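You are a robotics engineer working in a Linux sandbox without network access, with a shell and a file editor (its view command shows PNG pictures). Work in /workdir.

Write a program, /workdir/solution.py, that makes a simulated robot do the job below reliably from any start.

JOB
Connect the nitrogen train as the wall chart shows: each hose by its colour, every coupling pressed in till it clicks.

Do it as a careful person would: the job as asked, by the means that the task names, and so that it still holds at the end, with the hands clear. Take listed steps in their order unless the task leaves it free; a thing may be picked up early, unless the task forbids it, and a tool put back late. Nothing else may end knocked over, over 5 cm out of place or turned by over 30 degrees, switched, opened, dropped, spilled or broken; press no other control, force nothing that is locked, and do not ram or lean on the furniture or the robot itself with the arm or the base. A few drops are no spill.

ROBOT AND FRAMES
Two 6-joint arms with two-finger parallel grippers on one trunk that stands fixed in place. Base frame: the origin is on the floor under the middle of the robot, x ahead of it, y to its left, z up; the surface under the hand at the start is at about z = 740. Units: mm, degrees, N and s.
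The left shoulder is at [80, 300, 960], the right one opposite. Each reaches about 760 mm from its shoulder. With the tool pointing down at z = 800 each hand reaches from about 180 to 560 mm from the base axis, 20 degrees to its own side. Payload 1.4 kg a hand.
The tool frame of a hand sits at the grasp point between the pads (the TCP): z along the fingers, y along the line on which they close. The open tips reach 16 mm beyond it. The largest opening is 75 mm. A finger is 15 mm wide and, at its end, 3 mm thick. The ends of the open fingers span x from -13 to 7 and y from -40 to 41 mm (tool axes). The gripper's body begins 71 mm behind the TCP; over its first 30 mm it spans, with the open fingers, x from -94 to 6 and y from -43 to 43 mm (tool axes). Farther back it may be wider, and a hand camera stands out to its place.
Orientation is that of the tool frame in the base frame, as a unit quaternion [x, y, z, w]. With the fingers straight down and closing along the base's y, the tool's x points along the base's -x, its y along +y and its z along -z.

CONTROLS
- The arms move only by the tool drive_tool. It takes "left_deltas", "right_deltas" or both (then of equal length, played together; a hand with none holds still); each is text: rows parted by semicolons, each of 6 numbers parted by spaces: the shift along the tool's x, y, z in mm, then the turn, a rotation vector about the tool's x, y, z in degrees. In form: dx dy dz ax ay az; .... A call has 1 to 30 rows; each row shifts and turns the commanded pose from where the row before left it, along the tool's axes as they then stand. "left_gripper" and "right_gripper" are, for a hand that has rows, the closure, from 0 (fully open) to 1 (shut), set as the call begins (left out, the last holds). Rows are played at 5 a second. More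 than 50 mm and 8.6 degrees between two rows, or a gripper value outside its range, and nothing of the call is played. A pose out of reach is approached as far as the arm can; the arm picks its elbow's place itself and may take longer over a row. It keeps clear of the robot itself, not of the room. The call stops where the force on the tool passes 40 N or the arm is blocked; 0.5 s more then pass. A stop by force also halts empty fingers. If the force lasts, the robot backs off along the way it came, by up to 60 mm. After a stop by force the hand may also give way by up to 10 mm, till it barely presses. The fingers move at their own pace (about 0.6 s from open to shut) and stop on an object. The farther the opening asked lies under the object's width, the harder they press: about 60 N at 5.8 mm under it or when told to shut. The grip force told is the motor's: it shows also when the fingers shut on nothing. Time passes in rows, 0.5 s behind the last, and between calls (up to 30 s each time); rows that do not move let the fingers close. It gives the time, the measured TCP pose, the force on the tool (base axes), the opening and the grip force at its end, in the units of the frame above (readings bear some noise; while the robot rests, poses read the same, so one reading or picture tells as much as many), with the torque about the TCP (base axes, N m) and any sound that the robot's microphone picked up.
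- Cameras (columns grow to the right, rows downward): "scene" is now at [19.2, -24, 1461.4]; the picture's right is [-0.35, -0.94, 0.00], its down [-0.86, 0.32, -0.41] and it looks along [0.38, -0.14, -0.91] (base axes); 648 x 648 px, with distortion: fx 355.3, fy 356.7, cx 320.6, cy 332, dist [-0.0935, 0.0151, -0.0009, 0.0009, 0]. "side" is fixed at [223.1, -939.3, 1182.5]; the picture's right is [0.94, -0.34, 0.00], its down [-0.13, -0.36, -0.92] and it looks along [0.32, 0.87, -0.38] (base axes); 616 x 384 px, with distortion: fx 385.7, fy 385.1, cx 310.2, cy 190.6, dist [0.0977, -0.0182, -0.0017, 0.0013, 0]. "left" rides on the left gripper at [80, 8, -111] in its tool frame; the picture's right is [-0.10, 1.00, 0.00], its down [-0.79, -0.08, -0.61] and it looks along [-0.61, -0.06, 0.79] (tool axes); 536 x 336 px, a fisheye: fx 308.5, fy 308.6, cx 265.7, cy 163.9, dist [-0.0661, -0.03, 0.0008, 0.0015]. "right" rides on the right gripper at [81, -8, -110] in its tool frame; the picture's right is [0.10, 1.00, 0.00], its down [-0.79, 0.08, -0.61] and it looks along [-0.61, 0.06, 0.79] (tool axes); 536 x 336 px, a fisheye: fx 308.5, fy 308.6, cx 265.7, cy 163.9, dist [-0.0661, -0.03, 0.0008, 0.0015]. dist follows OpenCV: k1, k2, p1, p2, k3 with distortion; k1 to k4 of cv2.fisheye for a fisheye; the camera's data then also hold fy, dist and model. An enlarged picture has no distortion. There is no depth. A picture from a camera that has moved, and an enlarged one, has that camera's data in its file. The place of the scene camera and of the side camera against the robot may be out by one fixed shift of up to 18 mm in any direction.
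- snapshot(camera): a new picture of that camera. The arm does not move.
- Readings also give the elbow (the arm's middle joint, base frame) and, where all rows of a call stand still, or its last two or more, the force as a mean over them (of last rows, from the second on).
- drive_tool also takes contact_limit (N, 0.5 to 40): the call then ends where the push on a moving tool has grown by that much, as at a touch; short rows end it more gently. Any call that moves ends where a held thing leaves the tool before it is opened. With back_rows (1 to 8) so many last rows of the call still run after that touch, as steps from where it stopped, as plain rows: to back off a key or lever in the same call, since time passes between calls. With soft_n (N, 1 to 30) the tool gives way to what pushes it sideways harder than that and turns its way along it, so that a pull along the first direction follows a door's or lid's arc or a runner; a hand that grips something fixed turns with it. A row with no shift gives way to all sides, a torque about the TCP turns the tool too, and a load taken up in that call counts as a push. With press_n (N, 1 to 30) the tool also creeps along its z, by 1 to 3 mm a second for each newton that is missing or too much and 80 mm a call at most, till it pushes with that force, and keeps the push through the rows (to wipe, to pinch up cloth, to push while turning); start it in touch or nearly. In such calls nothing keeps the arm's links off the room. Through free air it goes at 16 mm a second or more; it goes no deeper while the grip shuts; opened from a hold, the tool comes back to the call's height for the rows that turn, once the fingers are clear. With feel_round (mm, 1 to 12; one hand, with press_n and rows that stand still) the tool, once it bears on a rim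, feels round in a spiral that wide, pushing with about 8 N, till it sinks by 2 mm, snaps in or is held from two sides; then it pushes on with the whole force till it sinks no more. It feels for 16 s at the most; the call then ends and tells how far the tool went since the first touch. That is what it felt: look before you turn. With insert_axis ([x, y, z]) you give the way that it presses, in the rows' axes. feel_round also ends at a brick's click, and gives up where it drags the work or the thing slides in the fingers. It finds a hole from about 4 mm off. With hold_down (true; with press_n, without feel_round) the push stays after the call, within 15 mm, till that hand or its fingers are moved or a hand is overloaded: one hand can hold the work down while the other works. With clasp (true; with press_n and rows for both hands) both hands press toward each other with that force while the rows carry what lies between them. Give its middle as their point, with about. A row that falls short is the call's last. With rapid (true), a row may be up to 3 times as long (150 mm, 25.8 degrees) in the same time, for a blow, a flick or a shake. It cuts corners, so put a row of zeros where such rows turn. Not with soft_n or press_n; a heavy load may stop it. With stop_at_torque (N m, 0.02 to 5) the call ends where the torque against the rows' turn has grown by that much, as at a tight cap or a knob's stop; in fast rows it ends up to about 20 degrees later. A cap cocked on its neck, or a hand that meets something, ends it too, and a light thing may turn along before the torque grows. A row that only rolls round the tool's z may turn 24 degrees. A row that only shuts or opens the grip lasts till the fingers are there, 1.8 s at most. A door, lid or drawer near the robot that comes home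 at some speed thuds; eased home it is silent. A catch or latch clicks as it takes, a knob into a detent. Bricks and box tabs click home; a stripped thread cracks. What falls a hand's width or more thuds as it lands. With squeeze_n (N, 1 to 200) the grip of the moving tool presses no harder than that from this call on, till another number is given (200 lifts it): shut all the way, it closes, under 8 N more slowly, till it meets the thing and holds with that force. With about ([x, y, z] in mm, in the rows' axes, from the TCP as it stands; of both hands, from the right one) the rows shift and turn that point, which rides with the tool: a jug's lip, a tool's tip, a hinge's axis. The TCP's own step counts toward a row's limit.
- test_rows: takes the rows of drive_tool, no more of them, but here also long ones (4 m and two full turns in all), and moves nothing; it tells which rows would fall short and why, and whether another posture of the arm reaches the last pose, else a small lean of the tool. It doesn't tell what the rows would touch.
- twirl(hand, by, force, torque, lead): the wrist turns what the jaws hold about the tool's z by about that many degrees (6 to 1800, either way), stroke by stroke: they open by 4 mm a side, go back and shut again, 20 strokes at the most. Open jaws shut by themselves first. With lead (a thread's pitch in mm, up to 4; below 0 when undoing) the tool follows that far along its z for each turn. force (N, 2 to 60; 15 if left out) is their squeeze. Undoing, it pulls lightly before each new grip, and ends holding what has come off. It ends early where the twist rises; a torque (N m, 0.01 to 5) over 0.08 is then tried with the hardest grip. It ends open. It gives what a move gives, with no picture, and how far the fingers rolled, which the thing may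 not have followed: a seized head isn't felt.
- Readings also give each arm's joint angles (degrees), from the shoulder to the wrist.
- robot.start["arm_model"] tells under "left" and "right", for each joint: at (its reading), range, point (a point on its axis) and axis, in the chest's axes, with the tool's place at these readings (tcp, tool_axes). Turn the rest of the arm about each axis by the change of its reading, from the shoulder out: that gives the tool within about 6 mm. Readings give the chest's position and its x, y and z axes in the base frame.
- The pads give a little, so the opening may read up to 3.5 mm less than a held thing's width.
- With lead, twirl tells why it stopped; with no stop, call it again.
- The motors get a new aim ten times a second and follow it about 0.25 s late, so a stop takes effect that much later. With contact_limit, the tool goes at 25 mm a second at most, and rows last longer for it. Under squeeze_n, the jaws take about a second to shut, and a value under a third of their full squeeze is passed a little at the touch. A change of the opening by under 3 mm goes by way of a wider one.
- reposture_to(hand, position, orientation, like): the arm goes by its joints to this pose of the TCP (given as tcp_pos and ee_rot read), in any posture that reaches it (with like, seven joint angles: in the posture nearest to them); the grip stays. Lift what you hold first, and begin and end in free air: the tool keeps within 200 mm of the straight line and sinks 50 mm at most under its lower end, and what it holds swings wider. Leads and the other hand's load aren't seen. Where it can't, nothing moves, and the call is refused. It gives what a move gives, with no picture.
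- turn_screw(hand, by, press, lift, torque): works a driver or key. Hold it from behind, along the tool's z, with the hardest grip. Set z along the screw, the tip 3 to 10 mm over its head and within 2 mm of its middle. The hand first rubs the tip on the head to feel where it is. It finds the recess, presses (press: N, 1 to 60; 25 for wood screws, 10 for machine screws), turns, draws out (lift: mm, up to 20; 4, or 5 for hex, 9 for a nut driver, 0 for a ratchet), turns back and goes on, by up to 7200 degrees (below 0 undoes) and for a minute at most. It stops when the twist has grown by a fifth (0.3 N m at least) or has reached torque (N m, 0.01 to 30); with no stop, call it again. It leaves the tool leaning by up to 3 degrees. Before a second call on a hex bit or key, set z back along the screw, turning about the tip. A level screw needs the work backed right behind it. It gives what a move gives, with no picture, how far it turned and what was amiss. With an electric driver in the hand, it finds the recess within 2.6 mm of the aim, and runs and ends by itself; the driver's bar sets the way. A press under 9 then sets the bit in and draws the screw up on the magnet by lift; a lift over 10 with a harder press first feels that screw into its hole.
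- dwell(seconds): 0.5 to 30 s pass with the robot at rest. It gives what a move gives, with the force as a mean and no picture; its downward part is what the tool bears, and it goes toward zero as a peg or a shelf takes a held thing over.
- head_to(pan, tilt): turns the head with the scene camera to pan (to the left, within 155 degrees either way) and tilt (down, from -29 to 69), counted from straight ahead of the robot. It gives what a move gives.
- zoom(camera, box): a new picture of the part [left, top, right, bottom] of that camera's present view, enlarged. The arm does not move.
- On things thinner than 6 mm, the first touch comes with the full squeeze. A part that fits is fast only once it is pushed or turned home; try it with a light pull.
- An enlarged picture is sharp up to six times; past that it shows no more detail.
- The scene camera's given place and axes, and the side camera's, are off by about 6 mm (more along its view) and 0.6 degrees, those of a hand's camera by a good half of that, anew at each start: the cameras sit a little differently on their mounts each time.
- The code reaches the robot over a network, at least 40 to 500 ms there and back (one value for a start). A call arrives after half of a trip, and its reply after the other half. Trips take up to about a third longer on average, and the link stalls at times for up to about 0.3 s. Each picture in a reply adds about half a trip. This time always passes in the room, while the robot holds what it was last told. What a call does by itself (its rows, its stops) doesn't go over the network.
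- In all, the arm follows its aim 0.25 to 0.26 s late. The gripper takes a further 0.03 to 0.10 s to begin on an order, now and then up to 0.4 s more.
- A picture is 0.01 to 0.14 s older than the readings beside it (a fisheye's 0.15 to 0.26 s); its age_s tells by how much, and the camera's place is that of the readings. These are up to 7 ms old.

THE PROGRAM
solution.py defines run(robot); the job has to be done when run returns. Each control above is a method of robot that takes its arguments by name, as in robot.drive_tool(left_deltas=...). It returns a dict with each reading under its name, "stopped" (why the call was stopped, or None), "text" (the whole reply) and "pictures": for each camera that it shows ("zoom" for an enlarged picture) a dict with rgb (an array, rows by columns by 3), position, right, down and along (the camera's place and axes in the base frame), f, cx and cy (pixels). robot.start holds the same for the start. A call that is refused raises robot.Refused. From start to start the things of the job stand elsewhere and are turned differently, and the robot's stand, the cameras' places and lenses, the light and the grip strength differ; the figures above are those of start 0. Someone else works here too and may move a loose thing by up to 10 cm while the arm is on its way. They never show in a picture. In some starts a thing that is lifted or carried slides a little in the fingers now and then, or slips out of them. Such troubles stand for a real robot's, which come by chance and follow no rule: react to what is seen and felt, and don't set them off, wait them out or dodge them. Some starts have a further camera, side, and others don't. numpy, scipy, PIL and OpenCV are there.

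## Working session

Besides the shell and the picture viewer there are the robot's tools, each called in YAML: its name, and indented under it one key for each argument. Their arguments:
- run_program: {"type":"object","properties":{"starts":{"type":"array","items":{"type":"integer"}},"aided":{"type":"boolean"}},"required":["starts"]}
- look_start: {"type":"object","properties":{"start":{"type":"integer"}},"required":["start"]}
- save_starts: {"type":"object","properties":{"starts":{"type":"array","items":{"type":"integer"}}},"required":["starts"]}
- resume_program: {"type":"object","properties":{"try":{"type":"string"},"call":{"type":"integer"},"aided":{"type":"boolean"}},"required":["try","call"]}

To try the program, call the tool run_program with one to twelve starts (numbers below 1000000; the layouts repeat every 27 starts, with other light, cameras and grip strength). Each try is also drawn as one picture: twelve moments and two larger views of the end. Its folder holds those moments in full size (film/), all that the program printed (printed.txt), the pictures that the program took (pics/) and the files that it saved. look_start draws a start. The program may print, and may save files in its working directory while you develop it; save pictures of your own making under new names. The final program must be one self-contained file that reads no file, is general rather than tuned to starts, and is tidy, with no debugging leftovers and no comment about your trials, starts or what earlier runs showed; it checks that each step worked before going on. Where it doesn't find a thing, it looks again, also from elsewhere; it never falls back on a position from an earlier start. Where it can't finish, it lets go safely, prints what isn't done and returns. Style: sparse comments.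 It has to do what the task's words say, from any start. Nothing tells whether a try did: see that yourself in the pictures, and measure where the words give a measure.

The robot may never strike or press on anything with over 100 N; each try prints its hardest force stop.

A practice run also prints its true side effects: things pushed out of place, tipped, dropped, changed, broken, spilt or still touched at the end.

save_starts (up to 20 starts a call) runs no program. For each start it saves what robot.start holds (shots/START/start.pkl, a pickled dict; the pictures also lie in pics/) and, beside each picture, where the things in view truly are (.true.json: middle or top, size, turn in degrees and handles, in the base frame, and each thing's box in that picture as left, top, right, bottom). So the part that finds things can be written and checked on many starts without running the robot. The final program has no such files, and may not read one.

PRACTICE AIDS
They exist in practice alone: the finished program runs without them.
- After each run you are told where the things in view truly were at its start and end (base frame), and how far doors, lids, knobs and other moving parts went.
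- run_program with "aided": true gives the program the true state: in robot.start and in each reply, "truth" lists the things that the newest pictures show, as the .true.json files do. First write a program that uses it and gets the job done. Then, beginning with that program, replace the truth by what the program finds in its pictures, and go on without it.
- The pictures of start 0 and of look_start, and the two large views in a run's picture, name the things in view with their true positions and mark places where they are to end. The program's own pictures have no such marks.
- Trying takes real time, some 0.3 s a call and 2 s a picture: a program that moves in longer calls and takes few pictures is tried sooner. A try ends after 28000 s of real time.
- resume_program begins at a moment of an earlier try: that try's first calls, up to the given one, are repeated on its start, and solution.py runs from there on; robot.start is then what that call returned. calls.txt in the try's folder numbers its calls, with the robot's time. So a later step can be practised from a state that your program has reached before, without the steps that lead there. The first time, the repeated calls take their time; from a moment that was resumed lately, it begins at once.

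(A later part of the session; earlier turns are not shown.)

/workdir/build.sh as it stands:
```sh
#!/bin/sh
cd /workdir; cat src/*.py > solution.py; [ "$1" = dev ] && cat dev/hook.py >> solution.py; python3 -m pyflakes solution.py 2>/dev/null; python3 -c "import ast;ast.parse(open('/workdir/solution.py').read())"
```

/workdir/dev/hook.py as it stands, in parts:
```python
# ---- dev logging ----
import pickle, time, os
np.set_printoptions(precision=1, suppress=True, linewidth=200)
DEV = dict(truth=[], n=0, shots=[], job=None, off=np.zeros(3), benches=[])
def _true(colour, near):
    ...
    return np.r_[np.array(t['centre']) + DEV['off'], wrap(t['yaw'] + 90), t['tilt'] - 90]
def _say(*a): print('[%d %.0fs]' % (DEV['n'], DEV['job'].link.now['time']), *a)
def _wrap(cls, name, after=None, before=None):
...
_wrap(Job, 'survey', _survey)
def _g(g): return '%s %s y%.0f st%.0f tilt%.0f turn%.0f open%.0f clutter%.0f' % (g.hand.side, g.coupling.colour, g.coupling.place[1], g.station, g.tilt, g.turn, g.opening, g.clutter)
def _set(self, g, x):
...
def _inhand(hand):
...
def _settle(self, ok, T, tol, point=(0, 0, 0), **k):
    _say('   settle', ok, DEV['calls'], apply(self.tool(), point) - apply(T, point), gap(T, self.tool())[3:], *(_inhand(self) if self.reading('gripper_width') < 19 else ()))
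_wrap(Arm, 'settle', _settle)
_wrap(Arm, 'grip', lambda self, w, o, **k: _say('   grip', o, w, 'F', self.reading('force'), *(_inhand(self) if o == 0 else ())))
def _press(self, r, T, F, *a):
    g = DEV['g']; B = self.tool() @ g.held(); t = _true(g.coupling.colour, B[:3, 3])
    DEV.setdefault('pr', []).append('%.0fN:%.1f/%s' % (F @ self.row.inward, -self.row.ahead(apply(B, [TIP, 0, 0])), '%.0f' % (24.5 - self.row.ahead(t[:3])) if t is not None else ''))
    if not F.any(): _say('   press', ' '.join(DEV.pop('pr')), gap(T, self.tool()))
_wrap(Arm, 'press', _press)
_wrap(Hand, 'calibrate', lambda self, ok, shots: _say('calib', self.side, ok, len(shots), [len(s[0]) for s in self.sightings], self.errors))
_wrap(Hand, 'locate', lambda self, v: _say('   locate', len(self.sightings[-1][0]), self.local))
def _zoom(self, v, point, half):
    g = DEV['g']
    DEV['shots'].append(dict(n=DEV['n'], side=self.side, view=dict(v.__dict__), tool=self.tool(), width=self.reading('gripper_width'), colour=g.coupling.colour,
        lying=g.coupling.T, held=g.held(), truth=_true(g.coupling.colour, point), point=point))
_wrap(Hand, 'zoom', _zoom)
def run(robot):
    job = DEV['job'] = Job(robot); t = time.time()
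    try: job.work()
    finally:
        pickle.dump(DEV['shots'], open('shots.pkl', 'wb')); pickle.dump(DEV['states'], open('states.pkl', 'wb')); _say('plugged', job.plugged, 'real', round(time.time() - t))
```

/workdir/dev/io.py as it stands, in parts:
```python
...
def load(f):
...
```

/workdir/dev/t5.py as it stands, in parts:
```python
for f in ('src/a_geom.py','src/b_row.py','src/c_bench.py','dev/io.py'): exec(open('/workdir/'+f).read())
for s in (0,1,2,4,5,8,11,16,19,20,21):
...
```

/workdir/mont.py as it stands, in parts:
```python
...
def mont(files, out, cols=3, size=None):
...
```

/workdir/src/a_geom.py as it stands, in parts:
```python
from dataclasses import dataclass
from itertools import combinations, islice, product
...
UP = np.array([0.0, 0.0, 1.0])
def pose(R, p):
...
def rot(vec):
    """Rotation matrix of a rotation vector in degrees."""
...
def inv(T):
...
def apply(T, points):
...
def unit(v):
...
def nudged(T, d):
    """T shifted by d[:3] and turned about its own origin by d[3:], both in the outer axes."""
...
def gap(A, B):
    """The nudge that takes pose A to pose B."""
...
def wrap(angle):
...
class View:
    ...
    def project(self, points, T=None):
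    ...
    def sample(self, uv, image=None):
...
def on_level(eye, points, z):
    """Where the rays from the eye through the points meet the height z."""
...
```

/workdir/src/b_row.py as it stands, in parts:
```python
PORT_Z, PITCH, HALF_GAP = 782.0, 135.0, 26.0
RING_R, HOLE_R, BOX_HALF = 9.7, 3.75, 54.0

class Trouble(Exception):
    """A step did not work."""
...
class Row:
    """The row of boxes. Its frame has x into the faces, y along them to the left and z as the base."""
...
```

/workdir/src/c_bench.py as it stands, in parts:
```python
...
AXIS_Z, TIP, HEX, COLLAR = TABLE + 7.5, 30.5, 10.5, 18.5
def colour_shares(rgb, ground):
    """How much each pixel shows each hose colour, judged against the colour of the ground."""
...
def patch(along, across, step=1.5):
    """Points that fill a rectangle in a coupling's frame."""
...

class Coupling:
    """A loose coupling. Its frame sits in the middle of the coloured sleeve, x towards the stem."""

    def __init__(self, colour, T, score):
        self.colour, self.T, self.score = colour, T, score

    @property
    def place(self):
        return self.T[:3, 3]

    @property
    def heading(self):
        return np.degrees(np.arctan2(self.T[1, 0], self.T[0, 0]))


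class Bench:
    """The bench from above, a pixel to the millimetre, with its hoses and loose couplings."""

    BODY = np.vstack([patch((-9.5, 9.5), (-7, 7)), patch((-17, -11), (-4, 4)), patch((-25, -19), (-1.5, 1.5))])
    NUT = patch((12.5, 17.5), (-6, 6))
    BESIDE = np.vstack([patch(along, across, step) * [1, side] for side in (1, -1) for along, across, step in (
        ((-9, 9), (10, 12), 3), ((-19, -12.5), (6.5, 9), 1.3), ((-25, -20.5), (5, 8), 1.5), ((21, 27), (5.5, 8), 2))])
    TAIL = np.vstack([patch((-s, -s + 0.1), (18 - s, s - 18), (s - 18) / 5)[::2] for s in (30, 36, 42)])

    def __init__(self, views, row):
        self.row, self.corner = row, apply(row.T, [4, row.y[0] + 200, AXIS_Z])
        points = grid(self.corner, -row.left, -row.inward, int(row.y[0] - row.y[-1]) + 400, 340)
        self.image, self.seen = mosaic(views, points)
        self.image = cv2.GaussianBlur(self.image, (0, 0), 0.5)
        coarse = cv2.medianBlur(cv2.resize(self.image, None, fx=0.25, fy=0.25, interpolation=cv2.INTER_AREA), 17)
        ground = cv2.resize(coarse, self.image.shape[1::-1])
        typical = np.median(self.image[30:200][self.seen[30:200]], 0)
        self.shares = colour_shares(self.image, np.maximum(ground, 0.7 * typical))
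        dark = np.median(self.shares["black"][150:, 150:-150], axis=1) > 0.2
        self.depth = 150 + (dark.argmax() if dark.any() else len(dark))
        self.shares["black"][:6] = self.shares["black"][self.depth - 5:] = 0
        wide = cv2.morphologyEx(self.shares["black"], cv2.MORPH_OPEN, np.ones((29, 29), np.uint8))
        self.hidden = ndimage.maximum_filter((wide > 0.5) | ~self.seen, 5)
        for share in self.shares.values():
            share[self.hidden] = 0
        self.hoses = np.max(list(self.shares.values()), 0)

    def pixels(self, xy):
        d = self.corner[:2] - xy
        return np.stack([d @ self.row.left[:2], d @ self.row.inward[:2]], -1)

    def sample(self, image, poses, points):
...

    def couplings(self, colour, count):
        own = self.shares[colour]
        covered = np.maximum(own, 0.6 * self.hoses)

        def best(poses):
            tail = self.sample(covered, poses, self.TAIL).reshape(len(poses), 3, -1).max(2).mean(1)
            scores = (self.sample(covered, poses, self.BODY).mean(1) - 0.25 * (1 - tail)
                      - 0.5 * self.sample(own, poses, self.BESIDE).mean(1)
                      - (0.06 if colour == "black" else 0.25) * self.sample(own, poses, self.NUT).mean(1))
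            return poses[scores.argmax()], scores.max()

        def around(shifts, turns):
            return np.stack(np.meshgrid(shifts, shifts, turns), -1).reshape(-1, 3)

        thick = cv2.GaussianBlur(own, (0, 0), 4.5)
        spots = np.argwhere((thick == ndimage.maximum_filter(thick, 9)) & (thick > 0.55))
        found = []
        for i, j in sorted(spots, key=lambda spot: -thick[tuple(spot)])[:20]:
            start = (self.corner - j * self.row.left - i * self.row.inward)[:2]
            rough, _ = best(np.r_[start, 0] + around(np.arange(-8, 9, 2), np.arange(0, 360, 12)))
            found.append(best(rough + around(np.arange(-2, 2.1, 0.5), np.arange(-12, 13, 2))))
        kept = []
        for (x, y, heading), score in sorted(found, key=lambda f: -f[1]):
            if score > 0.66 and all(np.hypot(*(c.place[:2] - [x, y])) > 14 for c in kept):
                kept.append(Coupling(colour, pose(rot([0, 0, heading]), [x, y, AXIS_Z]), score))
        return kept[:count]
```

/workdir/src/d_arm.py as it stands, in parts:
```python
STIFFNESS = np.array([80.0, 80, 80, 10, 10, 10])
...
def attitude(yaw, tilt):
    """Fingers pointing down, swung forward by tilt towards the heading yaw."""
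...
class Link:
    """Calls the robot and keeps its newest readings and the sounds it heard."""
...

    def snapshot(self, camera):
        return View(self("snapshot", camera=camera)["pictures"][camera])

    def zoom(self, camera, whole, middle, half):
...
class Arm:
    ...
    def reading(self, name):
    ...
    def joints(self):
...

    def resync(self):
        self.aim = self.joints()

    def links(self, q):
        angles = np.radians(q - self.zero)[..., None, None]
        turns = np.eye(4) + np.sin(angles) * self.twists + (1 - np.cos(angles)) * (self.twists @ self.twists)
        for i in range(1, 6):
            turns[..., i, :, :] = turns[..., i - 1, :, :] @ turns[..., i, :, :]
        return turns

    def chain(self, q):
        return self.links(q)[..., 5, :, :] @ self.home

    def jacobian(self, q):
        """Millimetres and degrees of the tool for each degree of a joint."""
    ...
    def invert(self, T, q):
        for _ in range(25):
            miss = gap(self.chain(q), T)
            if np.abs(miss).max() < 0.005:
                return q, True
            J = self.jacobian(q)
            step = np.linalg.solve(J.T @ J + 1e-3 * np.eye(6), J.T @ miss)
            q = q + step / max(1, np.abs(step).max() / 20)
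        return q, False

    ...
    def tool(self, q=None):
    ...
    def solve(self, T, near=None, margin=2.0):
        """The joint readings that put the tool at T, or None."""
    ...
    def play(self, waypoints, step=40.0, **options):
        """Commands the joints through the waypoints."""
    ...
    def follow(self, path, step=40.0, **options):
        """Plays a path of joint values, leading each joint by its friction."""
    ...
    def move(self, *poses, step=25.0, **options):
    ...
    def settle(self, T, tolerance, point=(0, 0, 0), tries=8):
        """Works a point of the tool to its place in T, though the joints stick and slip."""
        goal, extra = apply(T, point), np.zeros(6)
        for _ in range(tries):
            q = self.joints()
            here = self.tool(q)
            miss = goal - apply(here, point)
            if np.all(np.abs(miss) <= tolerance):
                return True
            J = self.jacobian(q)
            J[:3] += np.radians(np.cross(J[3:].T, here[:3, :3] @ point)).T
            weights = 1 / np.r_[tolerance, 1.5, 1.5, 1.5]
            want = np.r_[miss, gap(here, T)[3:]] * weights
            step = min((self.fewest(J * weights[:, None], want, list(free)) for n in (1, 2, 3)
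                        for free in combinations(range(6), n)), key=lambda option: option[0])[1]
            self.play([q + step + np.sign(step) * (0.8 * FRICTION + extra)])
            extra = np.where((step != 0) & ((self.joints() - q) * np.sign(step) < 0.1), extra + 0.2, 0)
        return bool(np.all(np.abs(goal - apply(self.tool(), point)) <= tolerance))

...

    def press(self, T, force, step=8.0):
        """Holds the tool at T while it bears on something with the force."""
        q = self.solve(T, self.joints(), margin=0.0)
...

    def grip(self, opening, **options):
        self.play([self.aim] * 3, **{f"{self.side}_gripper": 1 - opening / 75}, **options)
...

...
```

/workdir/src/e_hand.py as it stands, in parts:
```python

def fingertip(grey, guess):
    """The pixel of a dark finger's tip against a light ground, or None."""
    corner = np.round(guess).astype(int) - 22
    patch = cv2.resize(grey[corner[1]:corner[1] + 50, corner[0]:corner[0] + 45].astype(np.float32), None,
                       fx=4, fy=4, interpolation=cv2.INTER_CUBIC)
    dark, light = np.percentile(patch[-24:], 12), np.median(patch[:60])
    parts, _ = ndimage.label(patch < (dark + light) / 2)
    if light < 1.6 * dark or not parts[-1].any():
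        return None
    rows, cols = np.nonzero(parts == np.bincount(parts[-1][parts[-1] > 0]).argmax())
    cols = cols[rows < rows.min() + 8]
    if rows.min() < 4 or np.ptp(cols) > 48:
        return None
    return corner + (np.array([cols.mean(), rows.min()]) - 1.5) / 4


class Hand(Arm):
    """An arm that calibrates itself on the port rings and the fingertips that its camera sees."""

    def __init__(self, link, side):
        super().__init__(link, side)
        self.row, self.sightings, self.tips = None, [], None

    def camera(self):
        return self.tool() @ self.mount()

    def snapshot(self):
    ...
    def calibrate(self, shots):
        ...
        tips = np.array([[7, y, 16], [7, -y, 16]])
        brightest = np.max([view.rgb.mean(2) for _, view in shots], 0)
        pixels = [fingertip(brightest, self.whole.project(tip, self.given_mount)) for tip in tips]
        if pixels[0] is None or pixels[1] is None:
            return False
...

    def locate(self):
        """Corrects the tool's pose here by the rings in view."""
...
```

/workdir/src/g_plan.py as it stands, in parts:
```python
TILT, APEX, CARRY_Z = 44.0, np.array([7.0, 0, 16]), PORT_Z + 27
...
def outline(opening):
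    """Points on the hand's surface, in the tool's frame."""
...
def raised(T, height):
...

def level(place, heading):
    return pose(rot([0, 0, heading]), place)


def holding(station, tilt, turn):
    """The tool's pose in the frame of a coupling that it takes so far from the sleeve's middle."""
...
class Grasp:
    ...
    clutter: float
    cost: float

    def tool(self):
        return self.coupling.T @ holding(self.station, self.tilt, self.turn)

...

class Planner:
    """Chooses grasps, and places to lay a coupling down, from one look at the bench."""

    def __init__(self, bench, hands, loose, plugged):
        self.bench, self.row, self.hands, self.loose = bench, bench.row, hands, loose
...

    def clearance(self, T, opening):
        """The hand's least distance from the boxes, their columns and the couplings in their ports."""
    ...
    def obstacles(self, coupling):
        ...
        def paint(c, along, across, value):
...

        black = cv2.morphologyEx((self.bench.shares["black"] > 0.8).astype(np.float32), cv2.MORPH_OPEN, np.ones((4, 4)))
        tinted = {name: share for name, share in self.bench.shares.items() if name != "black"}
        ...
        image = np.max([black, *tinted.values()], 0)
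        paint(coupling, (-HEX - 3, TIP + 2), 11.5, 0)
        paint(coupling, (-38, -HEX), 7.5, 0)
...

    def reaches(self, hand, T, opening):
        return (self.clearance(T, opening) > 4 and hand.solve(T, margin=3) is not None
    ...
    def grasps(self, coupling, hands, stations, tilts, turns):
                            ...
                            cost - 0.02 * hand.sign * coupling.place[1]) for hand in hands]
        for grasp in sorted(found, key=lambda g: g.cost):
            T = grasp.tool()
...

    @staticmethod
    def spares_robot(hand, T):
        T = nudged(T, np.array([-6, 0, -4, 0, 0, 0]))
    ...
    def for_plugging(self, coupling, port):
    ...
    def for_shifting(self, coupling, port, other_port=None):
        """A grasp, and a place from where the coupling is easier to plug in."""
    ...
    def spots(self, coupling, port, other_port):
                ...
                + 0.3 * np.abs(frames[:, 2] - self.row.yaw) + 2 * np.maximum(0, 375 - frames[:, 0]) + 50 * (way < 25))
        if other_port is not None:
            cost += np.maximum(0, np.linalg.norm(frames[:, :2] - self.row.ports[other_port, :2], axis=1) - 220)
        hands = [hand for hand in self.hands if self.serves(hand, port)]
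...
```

View /workdir/v/m.png

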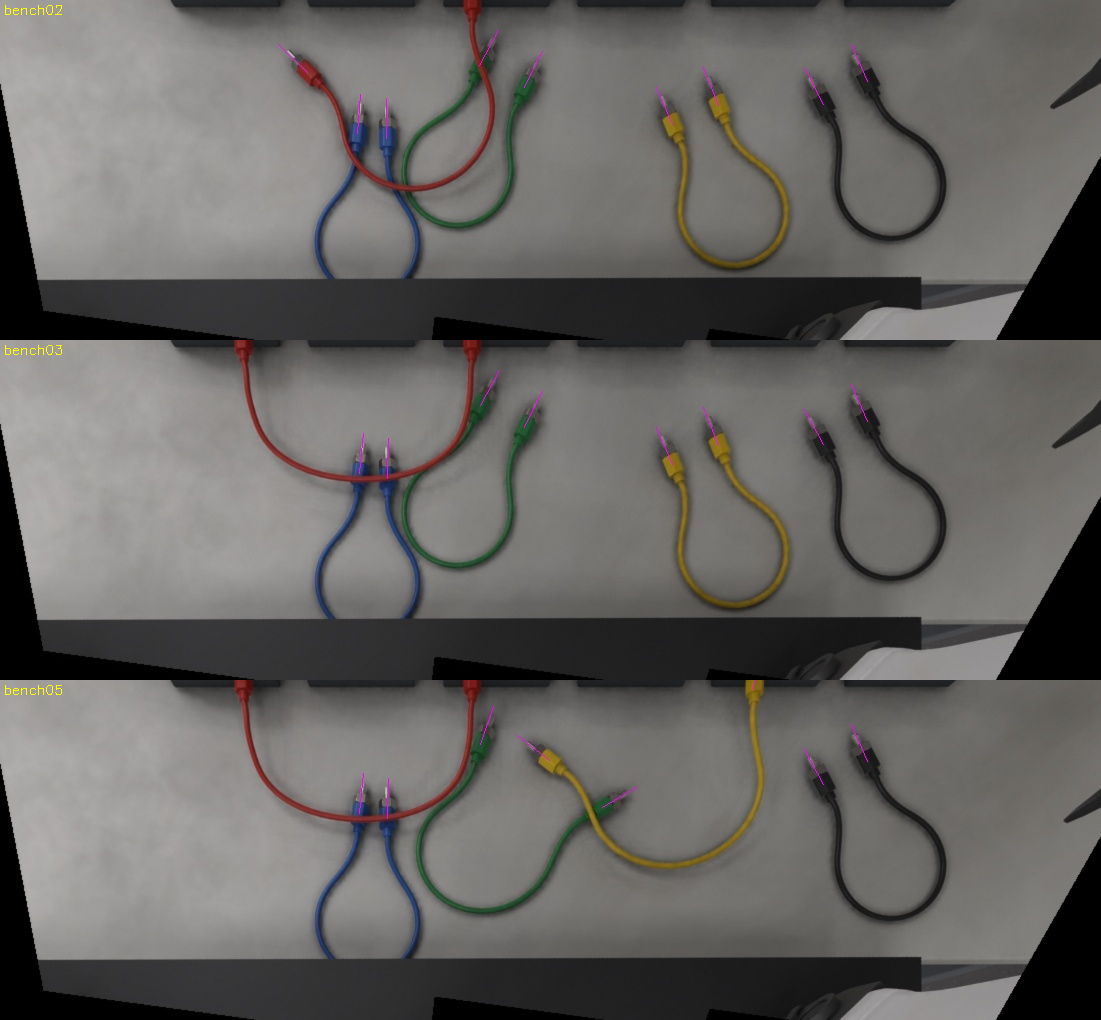

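```bash
cd /workdir; python3 - <<'EOF'
import re
def sub(f, a, b):
    s=open(f).read(); assert s.count(a)==1,(f,a,s.count(a)); open(f,'w').write(s.replace(a,b))
def between(f, a, b, new):
    s=open(f).read(); i=s.index(a); j=s.index(b,i) if b else len(s); open(f,'w').write(s[:i]+new+s[j:])

# ---- arm
f='src/d_arm.py'
sub(f,'''    def resync(self):
        self.aim = self.joints()
''','''    def resync(self):
        self.aim, self.adrift = self.joints(), True

    def anchor(self):
        """Makes the commanded pose known exactly. The hand has to be in free air."""
        if self.adrift:
            self.aim = self.joints()
            T = self.chain(self.aim)
            self.link("reposture_to", hand=self.side, position=T[:3, 3].tolist(),
                      orientation=Rotation.from_matrix(T[:3, :3]).as_quat().tolist(), like=self.reading("joint angles"))
            self.adrift = False
''')
sub(f,'''        """Works a point of the tool to its place in T, though the joints stick and slip."""''',
'''        """Works a point of the tool to its place in T, though the joints stick and slip. Returns the miss."""''')
sub(f,'''                return True
            J = self.jacobian(q)''','''                break
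            J = self.jacobian(q)''')
sub(f,'''        return bool(np.all(np.abs(goal - apply(self.tool(), point)) <= tolerance))''','''        return apply(self.tool(), point) - goal''')
between(f,'    def press(self','    def grip(','''    def press(self, *stages):
        """Goes through stages (pose, force): the joints are led by as much as the force will bend them."""
        aims = []
        for T, force in stages:
            q = self.solve(T, self.joints(), margin=0.0)
            if q is None:
                raise Trouble(f"the {self.side} arm can't reach there")
            torques = np.degrees(self.jacobian(q)[:3].T @ force) / 1000
            aims.append(q + np.degrees(torques / STIFFNESS))
        self.play(aims, 14.0)

''')

# ---- hand
f='src/e_hand.py'
between(f,'def fingertip','class Hand','''def fingertip(grey, guess):
    """The pixel of a dark finger's tip, or None unless it stands alone against a light ground."""
    corner = np.round(guess).astype(int) - 22
    area = cv2.resize(grey[corner[1]:corner[1] + 45, corner[0]:corner[0] + 45].astype(np.float32), None,
                      fx=4, fy=4, interpolation=cv2.INTER_CUBIC)
    dark, light = np.percentile(area[-16:], 8), np.median(area[:60])
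    parts, _ = ndimage.label(area < (dark + light) / 2)
    if light < 1.6 * dark or not parts[-1].any():
        return None
    finger = parts == np.bincount(parts[-1][parts[-1] > 0]).argmax()
    top = finger.any(1).argmax()
    widths = finger[top:top + 36].sum(1) / 4
    if top < 8 or len(widths) < 36 or np.abs(widths[8:] - 3.2 - 0.11 * np.arange(8, 36)).max() > 2.5:
        return None
    return corner + (np.array([np.nonzero(finger[top:top + 8])[1].mean(), top]) - 1.5) / 4


def agreed(pixels):
    """The mean of the largest group of pixels that agree, if there are two or more."""
    pixels = np.reshape([p for p in pixels if p is not None], (-1, 2))
    groups = [pixels[np.linalg.norm(pixels - p, axis=1) < 1] for p in pixels]
    group = max(groups, key=len, default=[])
    return np.mean(group, 0) if len(group) >= 2 else None


''')
between(f,'        brightest = np.max','        if pixels[0] is None','''        greys = [view.rgb.mean(2) for _, view in shots]
        pixels = [agreed(fingertip(grey, self.whole.project(tip, self.given_mount)) for grey in greys) for tip in tips]
''')
sub('src/b_row.py','RING_R, HOLE_R, BOX_HALF = 9.7, 3.75, 54.0','RING_R, HOLE_R = 9.7, 3.75')
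EOF
cat > dev/t8.py <<'EOF'
exec(''.join(open(f).read() for f in sorted(__import__('glob').glob('/workdir/src/*.py')))); exec(open('/workdir/dev/io.py').read())
import sys; sys.path.insert(0,'/workdir'); from mont import mont
ims=[]
for run in ['runs/014_start0','runs/014_start5','runs/014_start6','runs/016_start1','runs/017_start0']:
  s=int(run.split('start')[1]); st=pickle.load(open(f'shots/{s}/start.pkl','rb'))
  for side in ('left','right'):
    h=Hand(Link(type('R',(),dict(start=st))),side)
    for y in (39.1,-39.1):
        g=h.whole.project(np.array([7,y,16]),h.given_mount)
        P=[fingertip(load(f).rgb.mean(2),g) for f in sorted(glob.glob(run+f'/pics/*_{side}.png'))]
        print(run[5:],side,len(P),' '.join('%.1f,%.1f'%tuple(p-g) for p in P if p is not None))
EOF
python3 dev/t8.py
```

```text
014_start0 left 13 
014_start0 left 13 
014_start0 right 13 
014_start0 right 13 22.0,9.9
014_start5 left 13 
014_start5 left 13 
014_start5 right 13 
014_start5 right 13 
014_start6 left 13 
014_start6 left 13 
014_start6 right 13 
014_start6 right 13 21.6,12.4 21.7,12.1
016_start1 left 7 
016_start1 left 7 
016_start1 right 7 
016_start1 right 7 
017_start0 left 1 
017_start0 left 1 
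017_start0 right 9 
017_start0 right 9 
```

```bash
cd /workdir; cat > dev/t9.py <<'EOF'
exec(''.join(open(f).read() for f in sorted(__import__('glob').glob('/workdir/src/*.py')))); exec(open('/workdir/dev/io.py').read())
import sys; sys.path.insert(0,'/workdir'); from mont import mont
ims=[]
for s in range(0,16):
  st=pickle.load(open(f'shots/{s}/start.pkl','rb'))
  for side in ('left','right'):
    h=Hand(Link(type('R',(),dict(start=st))),side)
    for y in (39.1,-39.1):
        g=h.whole.project(np.array([7,y,16]),h.given_mount); c=np.round(g).astype(int)-22
        a=cv2.resize(h.whole.rgb[c[1]:c[1]+45,c[0]:c[0]+45,::-1],None,fx=4,fy=4,interpolation=cv2.INTER_CUBIC); ims.append(a)
        gr=a.mean(2); d,l=np.percentile(gr[-16:],8),np.median(gr[:60]); m=gr<(d+l)/2; top=m.any(1).argmax()
        if s<4: print(s,side,y,top,(m[top:top+60:4].sum(1)/4))
mont(ims[:32],'v/m.png',8,0)
EOF
python3 dev/t9.py
```

```text
0 left 39.1 103 [ 1.25  4.75  6.75  8.    8.75  9.75 10.5  11.25 12.   12.75 13.75 14.75 15.75 16.5  17.25]
0 left -39.1 0 [ 5.5   5.75  4.75  3.75  3.75  5.    6.75  7.25  8.25 10.   11.75 13.   14.5  15.25 15.5 ]
0 right 39.1 0 [6.5  6.75 7.25 7.75 8.5  9.   5.5  3.5  2.5  0.   0.   0.   0.   0.   0.  ]
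0 right -39.1 58 [ 0.5   5.    6.75  7.75  8.5   9.25 10.   10.75 11.75 13.   14.25 15.   16.   16.75 17.5 ]
1 left 39.1 83 [ 0.25  4.75  6.75  7.75  8.5   9.25 10.   11.   11.75 12.5  13.5  14.25 15.25 16.   16.75]
1 left -39.1 0 [ 6.5   6.25  6.    5.75  5.25  5.    5.5   8.25  8.25  8.75 10.75 14.5  15.25 15.75 15.5 ]
1 right 39.1 105 [ 1.5   5.    6.5   8.    8.5   9.5  10.5  11.25 12.25 13.5  14.75 15.   16.   17.25 18.25]
1 right -39.1 0 [12.5  12.25 12.25 11.75 11.5   8.    4.25  4.    3.75  4.25  3.25  2.    1.25  1.25  1.25]
2 left 39.1 0 [5.5  5.5  5.5  5.5  5.5  5.5  5.5  5.75 5.75 5.75 5.75 5.75 5.75 5.75 5.75]
2 left -39.1 0 [1.5  1.75 1.5  1.5  1.5  1.5  1.25 1.5  1.25 1.   1.   1.5  1.5  1.5  1.5 ]
2 right 39.1 87 [ 1.75  6.    7.25  8.    9.   10.25 11.25 12.25 13.25 14.25 15.5  16.25 17.   18.   19.25]
2 right -39.1 88 [ 1.    4.75  7.    7.5   8.5   9.5  10.25 11.   11.75 12.75 13.5  14.25 15.5  16.25 17.  ]
3 left 39.1 88 [ 1.5   5.    6.75  7.75  8.75  9.5  10.25 11.   12.   12.5  13.5  14.5  15.25 16.   16.75]
3 left -39.1 0 [2.   1.75 2.   2.5  2.75 3.   3.   2.75 2.5  3.   3.25 3.25 3.25 3.5  3.25]
3 right 39.1 0 [3.5  3.5  3.   3.25 3.5  3.5  3.25 3.75 3.75 3.75 3.75 4.   4.   4.25 5.  ]
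3 right -39.1 78 [ 2.25  6.    7.25  8.    9.    9.75 11.   12.   12.75 13.5  14.75 14.75 14.75 14.75 14.75]
```

View /workdir/v/m.png

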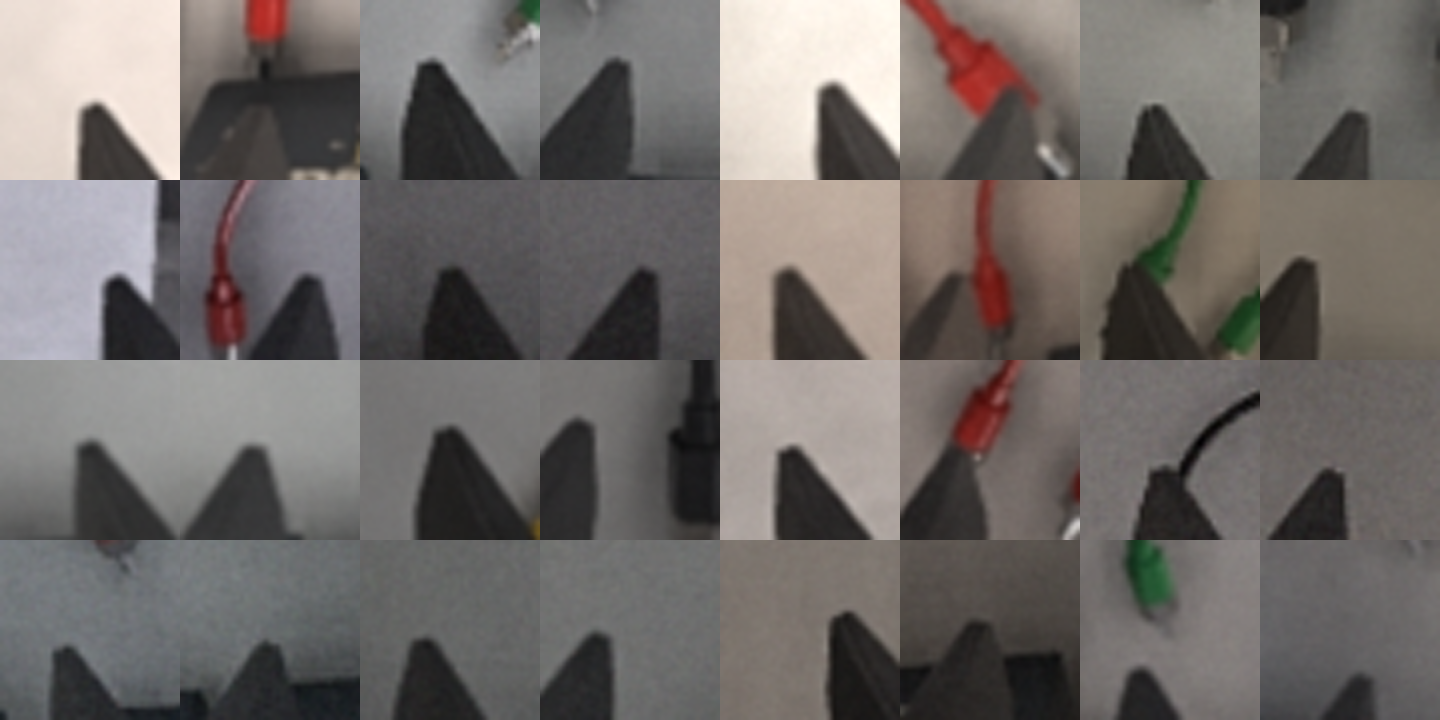

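```bash
cd /workdir; cat > dev/ed.py <<'EOF'
def sub(f, a, b):
    f='/workdir/src/'+f; s=open(f).read(); assert s.count(a)==1,(f,a,s.count(a)); open(f,'w').write(s.replace(a,b))
def between(f, a, b, new):
    f='/workdir/src/'+f; s=open(f).read(); i=s.index(a); j=s.index(b,i) if b else len(s); open(f,'w').write(s[:i]+new+s[j:])
EOF
python3 - <<'EOF'
exec(open('/workdir/dev/ed.py').read())
sub('e_hand.py','widths[8:] - 3.2 - 0.11 * np.arange(8, 36)).max() > 2.5','widths[8:] - 5.2 - 0.22 * np.arange(8, 36)).max() > 1.6')
sub('e_hand.py','light < 1.6 * dark','light < 1.3 * dark')
sub('e_hand.py','''    area = cv2.resize(grey[corner[1]:corner[1] + 45,''','''    area = cv2.resize(grey[corner[1]:corner[1] + 48,''')
EOF
python3 dev/t8.py | cut -c1-170
```

```text
014_start0 left 13 1.7,3.5 -18.4,0.5
014_start0 left 13 
014_start0 right 13 -5.0,-7.3
014_start0 right 13 -3.3,-7.3
014_start5 left 13 -4.2,-1.2
014_start5 left 13 
014_start5 right 13 
014_start5 right 13 -5.0,4.6
014_start6 left 13 -5.8,3.7
014_start6 left 13 
014_start6 right 13 -6.9,2.2
014_start6 right 13 -8.4,1.1
016_start1 left 7 5.6,-1.2 5.5,-1.4 5.6,-1.4
016_start1 left 7 
016_start1 right 7 -3.7,4.2
016_start1 right 7 1.2,5.2
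017_start0 left 1 1.7,3.5
017_start0 left 1 
017_start0 right 9 -5.0,-7.3 -5.0,-7.3 -5.0,-7.3
017_start0 right 9 -3.3,-7.3
```

```bash
cd /workdir; python3 - <<'EOF'
exec(open('/workdir/dev/ed.py').read())
# ---- bench
sub('c_bench.py','''class Coupling:
''','''def around(shifts, turns):
    return np.stack(np.meshgrid(shifts, shifts, turns), -1).reshape(-1, 3)


def level(place, heading):
    return pose(rot([0, 0, heading]), place)


class Coupling:
''')
sub('c_bench.py','''        def around(shifts, turns):
            return np.stack(np.meshgrid(shifts, shifts, turns), -1).reshape(-1, 3)

''','')
sub('c_bench.py','''        return np.degrees(np.arctan2(self.T[1, 0], self.T[0, 0]))
''','''        return np.degrees(np.arctan2(self.T[1, 0], self.T[0, 0]))

    def seen_in(self, view):
        """This coupling as a close view shows it."""
        pixels = view.rgb.reshape(-1, 3)[::37]
        grey = pixels.min(1)
        shares = colour_shares(view.rgb, np.median(pixels[grey >= np.percentile(grey, 70)], 0))
        own = shares[self.colour]
        covered = np.maximum(own, 0.6 * np.max([s for name, s in shares.items() if name != "black"], 0))

        def best(changes):
            places = self.place + changes * [1, 1, 0]
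            angles = np.radians(self.heading + changes[:, 2])
            along = np.c_[np.cos(angles), np.sin(angles), 0 * angles]
            across = unit(np.cross(places - view.T[:3, 3], along))
            frames = np.stack([along, across, np.cross(across, along)], 1)

            def mean(image, points, height):
                points = np.c_[points, np.full(len(points), height)]
                return view.sample(view.project(places[:, None] + points @ frames), image).mean(1)

            beside = np.vstack([patch((-9, 9), (side * 9.5, side * 11.5), 3) for side in (1, -1)])
            behind = np.vstack([patch((-27, -23), (side * 5.5, side * 7.5)) for side in (1, -1)])
            scores = (0.5 * mean(covered, patch((-10, 9), (-7.5, 7.5), 2.5), 0) - 0.4 * mean(own, beside, 0)
                      + 0.3 * mean(covered, patch((4, 10), (-3, 3)), 7.5) - 0.15 * mean(own, behind, 0)
                      + 0.2 * mean(covered, patch((-18, -12), (-4, 4), 2), 0)
                      - (0.05 if self.colour == "black" else 0.3) * mean(own, patch((12, 17), (-3, 3)), 7.5))
            prior = ((changes / [35, 35, 60]) ** 2).sum(1)
            return changes[np.argmax(scores - prior)], scores[np.argmax(scores - prior)]

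        rough, _ = best(around(np.arange(-8, 9, 2), np.arange(-12, 13, 4)))
        change, score = best(rough + around(np.arange(-1.5, 1.6, 0.5), np.arange(-3, 4, 1.5)))
        return Coupling(self.colour, level(self.place + change * [1, 1, 0], self.heading + change[2]), score)
''')
sub('c_bench.py','''        self.row, self.corner = row, apply(row.T, [4, row.y[0] + 200, AXIS_Z])
''','''        self.row, self.eye, self.corner = row, views[0].T[:3, 3], apply(row.T, [4, row.y[0] + 200, AXIS_Z])
''')
sub('c_bench.py','''            if score > 0.66 and all(np.hypot(*(c.place[:2] - [x, y])) > 14 for c in kept):
                kept.append(Coupling(colour, pose(rot([0, 0, heading]), [x, y, AXIS_Z]), score))
        return kept[:count]''','''            if score > 0.66 and all(np.hypot(*(c.place[:2] - [x, y])) > 14 for c in kept):
                kept.append(Coupling(colour, level([x, y, AXIS_Z], heading), score))
        return kept''')
sub('c_bench.py','def couplings(self, colour, count):','def couplings(self, colour):')

# ---- planner
sub('g_plan.py','''def level(place, heading):
    return pose(rot([0, 0, heading]), place)


''','')
sub('g_plan.py','''    cost: float

''','''    cost: float
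    sweep: float = None

''')
between('g_plan.py','    def __init__(self, bench, hands','    def clearance','''    def __init__(self, bench, hands, loose, wanted, plugged, tried):
        self.bench, self.row, self.hands, self.loose, self.tried = bench, bench.row, hands, loose, tried
        self.wanted, self.plugged = wanted, [self.row.y[port] for port in plugged]
        self.open = [colour for colour, ports in wanted.items() if not set(ports) <= set(plugged)]
        self.hanging = np.max([share * (colour not in self.open) for colour, share in bench.shares.items()], 0)

''')
between('g_plan.py','        black = cv2.morphologyEx(','        paint(coupling, (-HEX - 3','''        shares = dict(self.bench.shares)
        shares["black"] = cv2.morphologyEx((shares["black"] > 0.8).astype(np.float32), cv2.MORPH_OPEN, np.ones((4, 4)))
        image = np.max([shares[colour] for colour in self.open], 0)
        foreign = np.max([shares[colour] * (colour not in (coupling.colour, "black")) for colour in self.open], 0)
''')
sub('g_plan.py','''    def reaches(self''','''    def overhung(self, coupling):
        """Whether a plugged hose hangs where the fingers come down on this coupling."""
        zone = patch((-30, 28), (-20, 20), 2)
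        points = apply(coupling.T, np.c_[zone, np.full(len(zone), 20.0)])
        u, v = self.bench.pixels(on_level(self.bench.eye, points, AXIS_Z)[:, :2]).T
        return ndimage.map_coordinates(self.hanging, [v, u], order=1).sum() > 12

    def shadowing(self, colour, places):
        """How much this hose, once it is plugged in, will hang over each place."""
        a, b = (self.row.y[port] for port in self.wanted[colour])
        t = np.linspace(0, np.pi, 50)
        depth = max(40, 225 - 0.51 * abs(a - b))
        arch = apply(self.row.T, np.c_[-37 - depth * np.sin(t), (a + b) / 2 + (a - b) / 2 * np.cos(t), 0 * t])
        distances = np.linalg.norm(np.reshape(places, (-1, 1, 2)) - arch[:, :2], axis=2).min(1)
        return np.exp(-(distances / 25) ** 2)

    def reaches(self''')
between('g_plan.py','        for grasp in sorted(found','    @staticmethod\n    def spares','''        for grasp in found:
            misses = [np.linalg.norm(gap(T, grasp.tool()) / [3, 3, 3, 8, 8, 8]) for T in self.tried]
            grasp.cost += 25 * np.sum(np.exp(-np.square(misses) / 2))
        for grasp in sorted(found, key=lambda g: g.cost):
            T = grasp.tool()
            if self.reaches(grasp.hand, T, grasp.opening) and self.spares_robot(grasp.hand, T):
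                if self.overhung(coupling):
                    starts = {lead: nudged(raised(T, 18), np.r_[lead * coupling.T[:3, 0], 0, 0, 0]) for lead in (32, 20, 10)}
                    grasp.sweep = max((lead for lead in starts if self.reaches(grasp.hand, starts[lead], 0)), default=0)
                yield grasp

''')
sub('g_plan.py','''        if other_port is not None:
''','''        cost += 25 * sum(self.shadowing(colour, frames[:, :2]) for colour in self.wanted if colour != coupling.colour)
        if other_port is not None:
''')
EOF
cat > src/h_job.py <<'EOF'


SEARCH = ((0, 0), (0, -4), (0, 4), (4, 0), (-4, 0), (0, -8))


class Job:
    def __init__(self, robot):
        self.link = Link(robot)
        self.hands = [Hand(self.link, side) for side in ("left", "right")]
        self.row, self.whole, self.busy = None, None, None
        self.wanted, self.plugged, self.tried, self.setbacks = {}, {}, [], Counter()

    def park(self, hand):
        if np.abs(hand.aim - hand.rest).max() > 3:
            self.travel(hand, hand.rest)
        hand.anchor()

    def travel(self, hand, goal, **options):
        """Takes an empty hand through free air, by way of a drawn-in posture where the direct way is tight."""
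        def room(q):
            points = apply(hand.tool(q), outline(40))
            return min(np.min(self.row.ahead(points[points[:, 2] < 960]), initial=99), points[:, 2].min() - PORT_Z)

        start = hand.joints()
        hand.local = np.zeros(6)
        waypoints = [goal]
        if self.row is not None:
            least = min(room(start), room(goal), 30) - 2
            drawn_in = [np.r_[q[0], hand.rest[1:]] for q in (start, goal)]
            ways = [[goal], [drawn_in[1], goal], [drawn_in[0], goal], [*drawn_in, goal]]
            rooms = [min(room(q) for a, b in zip([start, *way], way) for q in np.linspace(a, b, 12)) for way in ways]
            waypoints = ways[int(np.argmax(np.minimum(rooms, least)))]
        path = [q for a, b in zip([start, *waypoints], waypoints) for q in hand.between(a, b, 38, 6.5)]
        hand.follow(path, 48, **options)

    def scene(self, points, half):
        """Enlarged scene pictures round the points, each about half millimetres to either side."""
        views = []
        for point in points:
            pixels = half * self.whole.f[0] / apply(inv(self.whole.T), point)[2]
            views.append(self.link.zoom("scene", self.whole, self.whole.project(point), pixels))
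            views[-1].T[2, 3] += self.row.eye_lift if self.row else 0
        return views

    def find_row(self):
        self.link("head_to", pan=-8, tilt=58)
        self.whole = self.link.snapshot("scene")
        self.row = Row(self.scene([np.array([480.0, y, 780]) for y in (330, -60, -450)], 230))
        for hand in self.hands:
            hand.row = self.row

    def read_chart(self):
        self.wanted = {"blue": (0, 2), "red": (1, 3), "yellow": (4, 7), "green": (5, 8), "black": (6, 9)}

    def calibrate(self, hand):
        outer = self.row.ports[0 if hand.sign > 0 else -1, 1]
        shots = []
        for extra in (0, 1, 2):
            for share, ahead, z, yaw, tilt in ((0.95, 185, 870, 10, 0), (0.85, 125, 860, 0, 30), (0.65, 95, 825, 30, 44),
                                               (0.1, 95, 830, 0, 46), (0.25, 130, 850, -35, 35), (0.4, 180, 860, -10, 3),
                                               (0.7, 175, 840, -15, 0), (0.6, 90, 825, -30, 44)):
                place = [self.row.T[0, 3] - ahead - 8 * extra, share * outer + hand.sign * 22 * extra, z + 10 * extra]
                q = hand.solve(pose(attitude(hand.sign * yaw, tilt), place))
                if q is not None:
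                    self.travel(hand, q, **{f"{hand.side}_gripper": 0})
                    shots.append((hand.joints(), hand.snapshot()))
            if hand.calibrate(shots):
                return self.park(hand)
        raise Trouble(f"the {hand.side} hand's camera could not be calibrated")

    def open_ports(self, colour):
        return [port for port in self.wanted[colour] if port not in self.plugged]

    def survey(self):
        for hand in self.hands:
            self.park(hand)
        span = np.linspace(self.row.y[0] - 40, self.row.y[-1] + 40, 3)
        bench = Bench(self.scene([apply(self.row.T, [-120, y, AXIS_Z]) for y in span], 215), self.row)
        seated = [on_level(bench.eye, self.before(port, -12)[:3, 3], AXIS_Z) for port in self.plugged]
        loose = []
        for colour in self.wanted:
            found = [c for c in bench.couplings(colour) if all(np.linalg.norm(c.place - p) > 16 for p in seated)]
            loose += found[:len(self.open_ports(colour))]
        return Planner(bench, self.hands, loose, self.wanted, self.plugged, self.tried)

    def pairs(self, planner, colour):
        """The loose ends of a hose, each with its port."""
        ends = sorted((c for c in planner.loose if c.colour == colour), key=lambda c: -c.place[1])
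        return list(zip(ends, self.open_ports(colour)))

    def pick(self, grasp):
        hand = grasp.hand
        self.travel(hand, hand.solve(raised(grasp.tool(), 55), margin=0), **{f"{hand.side}_gripper": 1 - grasp.opening / 75})
        hand.locate()
        self.tried.append(grasp.tool())
        grasp.coupling = grasp.coupling.seen_in(hand.zoom(grasp.coupling.place, 60))
        if grasp.coupling.score < 0.5:
            raise Trouble(f"the {grasp.coupling.colour} coupling is not where it was seen")
        T = grasp.tool()
        if grasp.sweep is not None:
            # Shut fingers slip past a hanging hose, and push it away as they slide back and open.
            start = nudged(T, np.r_[grasp.sweep * grasp.coupling.T[:3, 0], 0, 0, 0])
            hand.move(raised(start, 50), step=15, **{f"{hand.side}_gripper": 0.98})
            hand.move(raised(start, 18), raised(T, 18), step=7)
            hand.grip(grasp.opening)
        hand.move(raised(T, 14), step=15)
        hand.settle(raised(T, 13), [2.5, 2, 3], APEX)
        hand.move(raised(T, 0.7), step=5)
        if np.any(np.abs(hand.settle(T, [2.5, 2.5, 1.2], APEX, tries=5)) > [6, 6, 3.5]):
            raise Trouble("the fingers did not get down beside the coupling")
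        width = hand.grip(0, squeeze_n=200 if grasp.station > -HEX else 20)
        if not (11 < width < 18.5 if grasp.station > -HEX else 2 < width < 11):
            raise Trouble(f"the fingers closed to {width} mm")

    def check_held(self, hand, colour, held, port):
        hand.zoom(apply(hand.tool(), held[:3, 3]), 50)
        hand.move(self.before(port, 28, 2) @ inv(held), step=4)
        hand.zoom(apply(hand.tool(), held[:3, 3]), 50)
        return held

    def before(self, port, ahead, up=0.0, aside=0.0):
        """A coupling's pose on a port's axis, its tip so far ahead of the ring."""
        return level(self.row.ports[port] - (TIP + ahead) * self.row.inward + up * UP + aside * self.row.left, self.row.yaw)

    def carry(self, hand, held, *goals):
        """Lifts the held coupling over the others and takes it to the goals."""
        here = hand.tool() @ held
        back = max(0, 65 - self.row.ahead(here[:3, 3]))
        lifted = nudged(here, np.r_[-back * self.row.inward + (CARRY_Z - here[2, 3]) * UP, 0, 0, 0])
        hand.move(*(T @ inv(held) for T in (lifted, *goals)), step=18)
        if hand.reading("gripper_width") < 11:
            raise Trouble("the coupling slipped out of the fingers")

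    def insert(self, hand, held, port, aside, up):
        """Tries the hole with a light push and, if the stem goes in, presses on. Tells whether it clicked."""
        def at(ahead):
            return self.before(port, ahead, up, aside) @ inv(held)

        def depth():
            return -self.row.ahead(apply(hand.tool(), tip))

        tip, inward = apply(held, [TIP, 0, 0]), self.row.inward
        hand.move(at(8), step=8)
        hand.settle(at(7), [2.5, 1.2, 1.2], tip)
        self.link.sounds.clear()
        hand.move(at(-6), step=3)
        hand.press((at(-depth() - 1), 3 * inward))
        touch = depth()
        hand.press((at(-touch - 3), 7 * inward), (at(-touch - 6), 11 * inward))
        if depth() - touch > 3.2:
            for force in (21, 25, 29):
                # The push is eased off within the call, as a call that ends in it counts as blocked.
                home = at(-touch - 9 - 0.25 * force)
                hand.press((home, force * inward), (home, (force + 0.1) * inward), (at(-touch - 9), 0 * inward))
                if self.link.clicked():
                    return True
        hand.press((at(-touch), 0 * inward))
        if not self.link.clicked():
            hand.move(at(9), step=5)
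        return self.link.clicked()

    def plug(self, grasp, port):
        hand, held = grasp.hand, grasp.held()
        self.pick(grasp)
        self.carry(hand, held, self.before(port, 30, CARRY_Z - PORT_Z), self.before(port, 28, -7))
        hand.locate()
        held = self.check_held(hand, grasp.coupling.colour, held, port)
        if not any(self.insert(hand, held, port, aside, up) for aside, up in SEARCH):
            spot = level(grasp.coupling.place, grasp.coupling.heading + grasp.turn)
            self.carry(hand, held, raised(spot, CARRY_Z - AXIS_Z), raised(spot, 3))
            raise Trouble("the coupling did not click")
        self.plugged[port] = grasp.coupling.colour
        self.release(hand, 30)

    def release(self, hand, opening):
        hand.grip(opening)
        T = hand.tool()
        hand.move(nudged(T, np.r_[max(0, PORT_Z + 65 - T[2, 3]) * UP - 12 * self.row.inward, 0, 0, 0]), step=15)

    def shift(self, grasp, spot):
        hand, held = grasp.hand, grasp.held()
        self.pick(grasp)
        hand.move(raised(hand.tool(), 22), raised(spot @ inv(held), 22), raised(spot @ inv(held), 2), step=12)
        self.release(hand, grasp.opening)

    def choose(self, planner):
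        """The next move: a hose once begun is finished, and one that can't be taken is laid out before it is covered."""
        options = []
        for colour in planner.open:
            pairs = self.pairs(planner, colour)
            fixed = [port for port in self.wanted[colour] if port in self.plugged]
            others = [c.place[:2] for c in planner.loose if c.colour != colour]
            rank = 60 * self.setbacks[colour] - 300 * len(fixed)
            direct = [(grasp, port) for coupling, port in pairs
                      if (grasp := planner.for_plugging(coupling, port)) and grasp.cost < 45]
            for grasp, port in direct:
                way = abs(grasp.coupling.place[1] - self.row.ports[port, 1])
                cost = grasp.cost - 0.05 * way + 20 * (grasp.sweep is not None) + 30 * planner.shadowing(colour, others).sum()
                options.append((rank + cost, self.plug, grasp, port))
            if not direct:
                for coupling, port in pairs:
                    if plan := planner.for_shifting(coupling, port, *fixed):
                        options.append((rank + plan[0].cost - 60, self.shift, *plan))
        if not options:
            raise Trouble("no coupling can be taken")
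        return min(options, key=lambda option: option[0])[1:]

    def step(self):
        action, grasp, target = self.choose(self.survey())
        try:
            action(grasp, target)
        except Trouble:
            self.setbacks[grasp.coupling.colour] += 1
            self.release(grasp.hand, 32)
            raise
        self.setbacks[grasp.coupling.colour] += action == self.shift

    def work(self):
        for hand in self.hands:
            self.park(hand)
        self.find_row()
        self.read_chart()
        for hand in self.hands:
            self.calibrate(hand)
        failures = 0
        for _ in range(24):
            if len(self.plugged) == 10 or failures > 4:
                break
            try:
                self.step()
            except Trouble as trouble:
                print(trouble)
                failures += 1
        self.survey()


def run(robot):
    Job(robot).work()
EOF
python3 - <<'EOF'
exec(open('/workdir/dev/ed.py').read())
sub('a_geom.py','from dataclasses','from collections import Counter\nfrom dataclasses')
sub('d_arm.py','''    def snapshot(self, camera):''','''    def clicked(self):
        return any(word in sound for sound in self.sounds for word in ("snap", "click"))

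    def snapshot(self, camera):''')
f='/workdir/dev/hook.py'; s=open(f).read()
s=s.replace("_say('   settle', ok, DEV['calls'], apply(self.tool(), point) - apply(T, point), gap(T, self.tool())[3:],","_say('   settle', DEV['calls'], ok, gap(T, self.tool())[3:],")
i=s.index('def _press'); j=s.index("_wrap(Hand, 'calibrate'")
s=s[:i]+'''def _press(self, r, *stages):
    g = DEV['g']; B = self.tool() @ g.held(); t = _true(g.coupling.colour, B[:3, 3])
    DEV.setdefault('pr', []).append('%.0fN:%.1f/%s' % (max(F @ self.row.inward for T, F in stages), -self.row.ahead(apply(B, [TIP, 0, 0])), '%.0f' % (24.5 - self.row.ahead(t[:3])) if t is not None else ''))
_wrap(Arm, 'press', _press)
_wrap(Job, 'insert', lambda self, ok, hand, held, port, *o: _say('   INSERT', port, o, ok, ' '.join(DEV.pop('pr', []))))
def _seen(self, c, view):
    t = _true(c.colour, c.place); f = lambda c: np.r_[c.T[:3, :3].T @ (t[:3] - apply(c.T, [6, 0, 0])), wrap(t[3] - c.heading), -t[4]]
    _say('   seen %.2f' % c.score, self.T[:3, :3].T @ (c.place - self.place), c.heading - self.heading, *(('err before', f(self), 'after', f(c)) if t is not None else ()))
_wrap(Coupling, 'seen_in', _seen)
'''+s[j:]
s=s.replace("g.opening, g.clutter)","g.opening, g.clutter) + ' cost%.0f sweep %s' % (g.cost, g.sweep)")
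s=s.replace("_wrap(Hand, 'locate', lambda self, v: _say('   locate', len(self.sightings[-1][0]), self.local))\n","_wrap(Hand, 'locate', lambda self, v: np.abs(self.local).max() > 1.5 and _say('   locate', len(self.sightings[-1][0]), self.local))\n")
s=s.replace("lambda self, w, o, **k: _say('   grip', o, w, 'F', self.reading('force'), *(_inhand(self) if o == 0 else ())))","lambda self, w, o, **k: o == 0 and _say('   grip', w, 'F', self.reading('force'), *_inhand(self)))")
s=s.replace("    finally:\n","    finally:\n        sys.stdout.flush()\n").replace("import pickle, time, os","import pickle, time, os, sys")
s=s.replace("truth=_true(g.coupling.colour, point), point=point)","truth=_true(g.coupling.colour, point), point=point, ports=self.row.ports, rowT=self.row.T)")
# keep the tool's reply short: the log goes to a file
s=s.replace("def _say(*a): print(","LOG = open('log.txt', 'w', buffering=1)\n_print = print\ndef print(*a, **k): _print(*a, file=LOG)\ndef _say(*a): print(")
s=s.replace("_say('plugged', job.plugged, 'real', round(time.time() - t))","_say('plugged', job.plugged, 'real', round(time.time() - t)); _print('plugged', len(job.plugged), dict(job.setbacks), 'real', round(time.time() - t))")
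open(f,'w').write(s)
EOF
./build.sh dev
```

```text
(no output)
```

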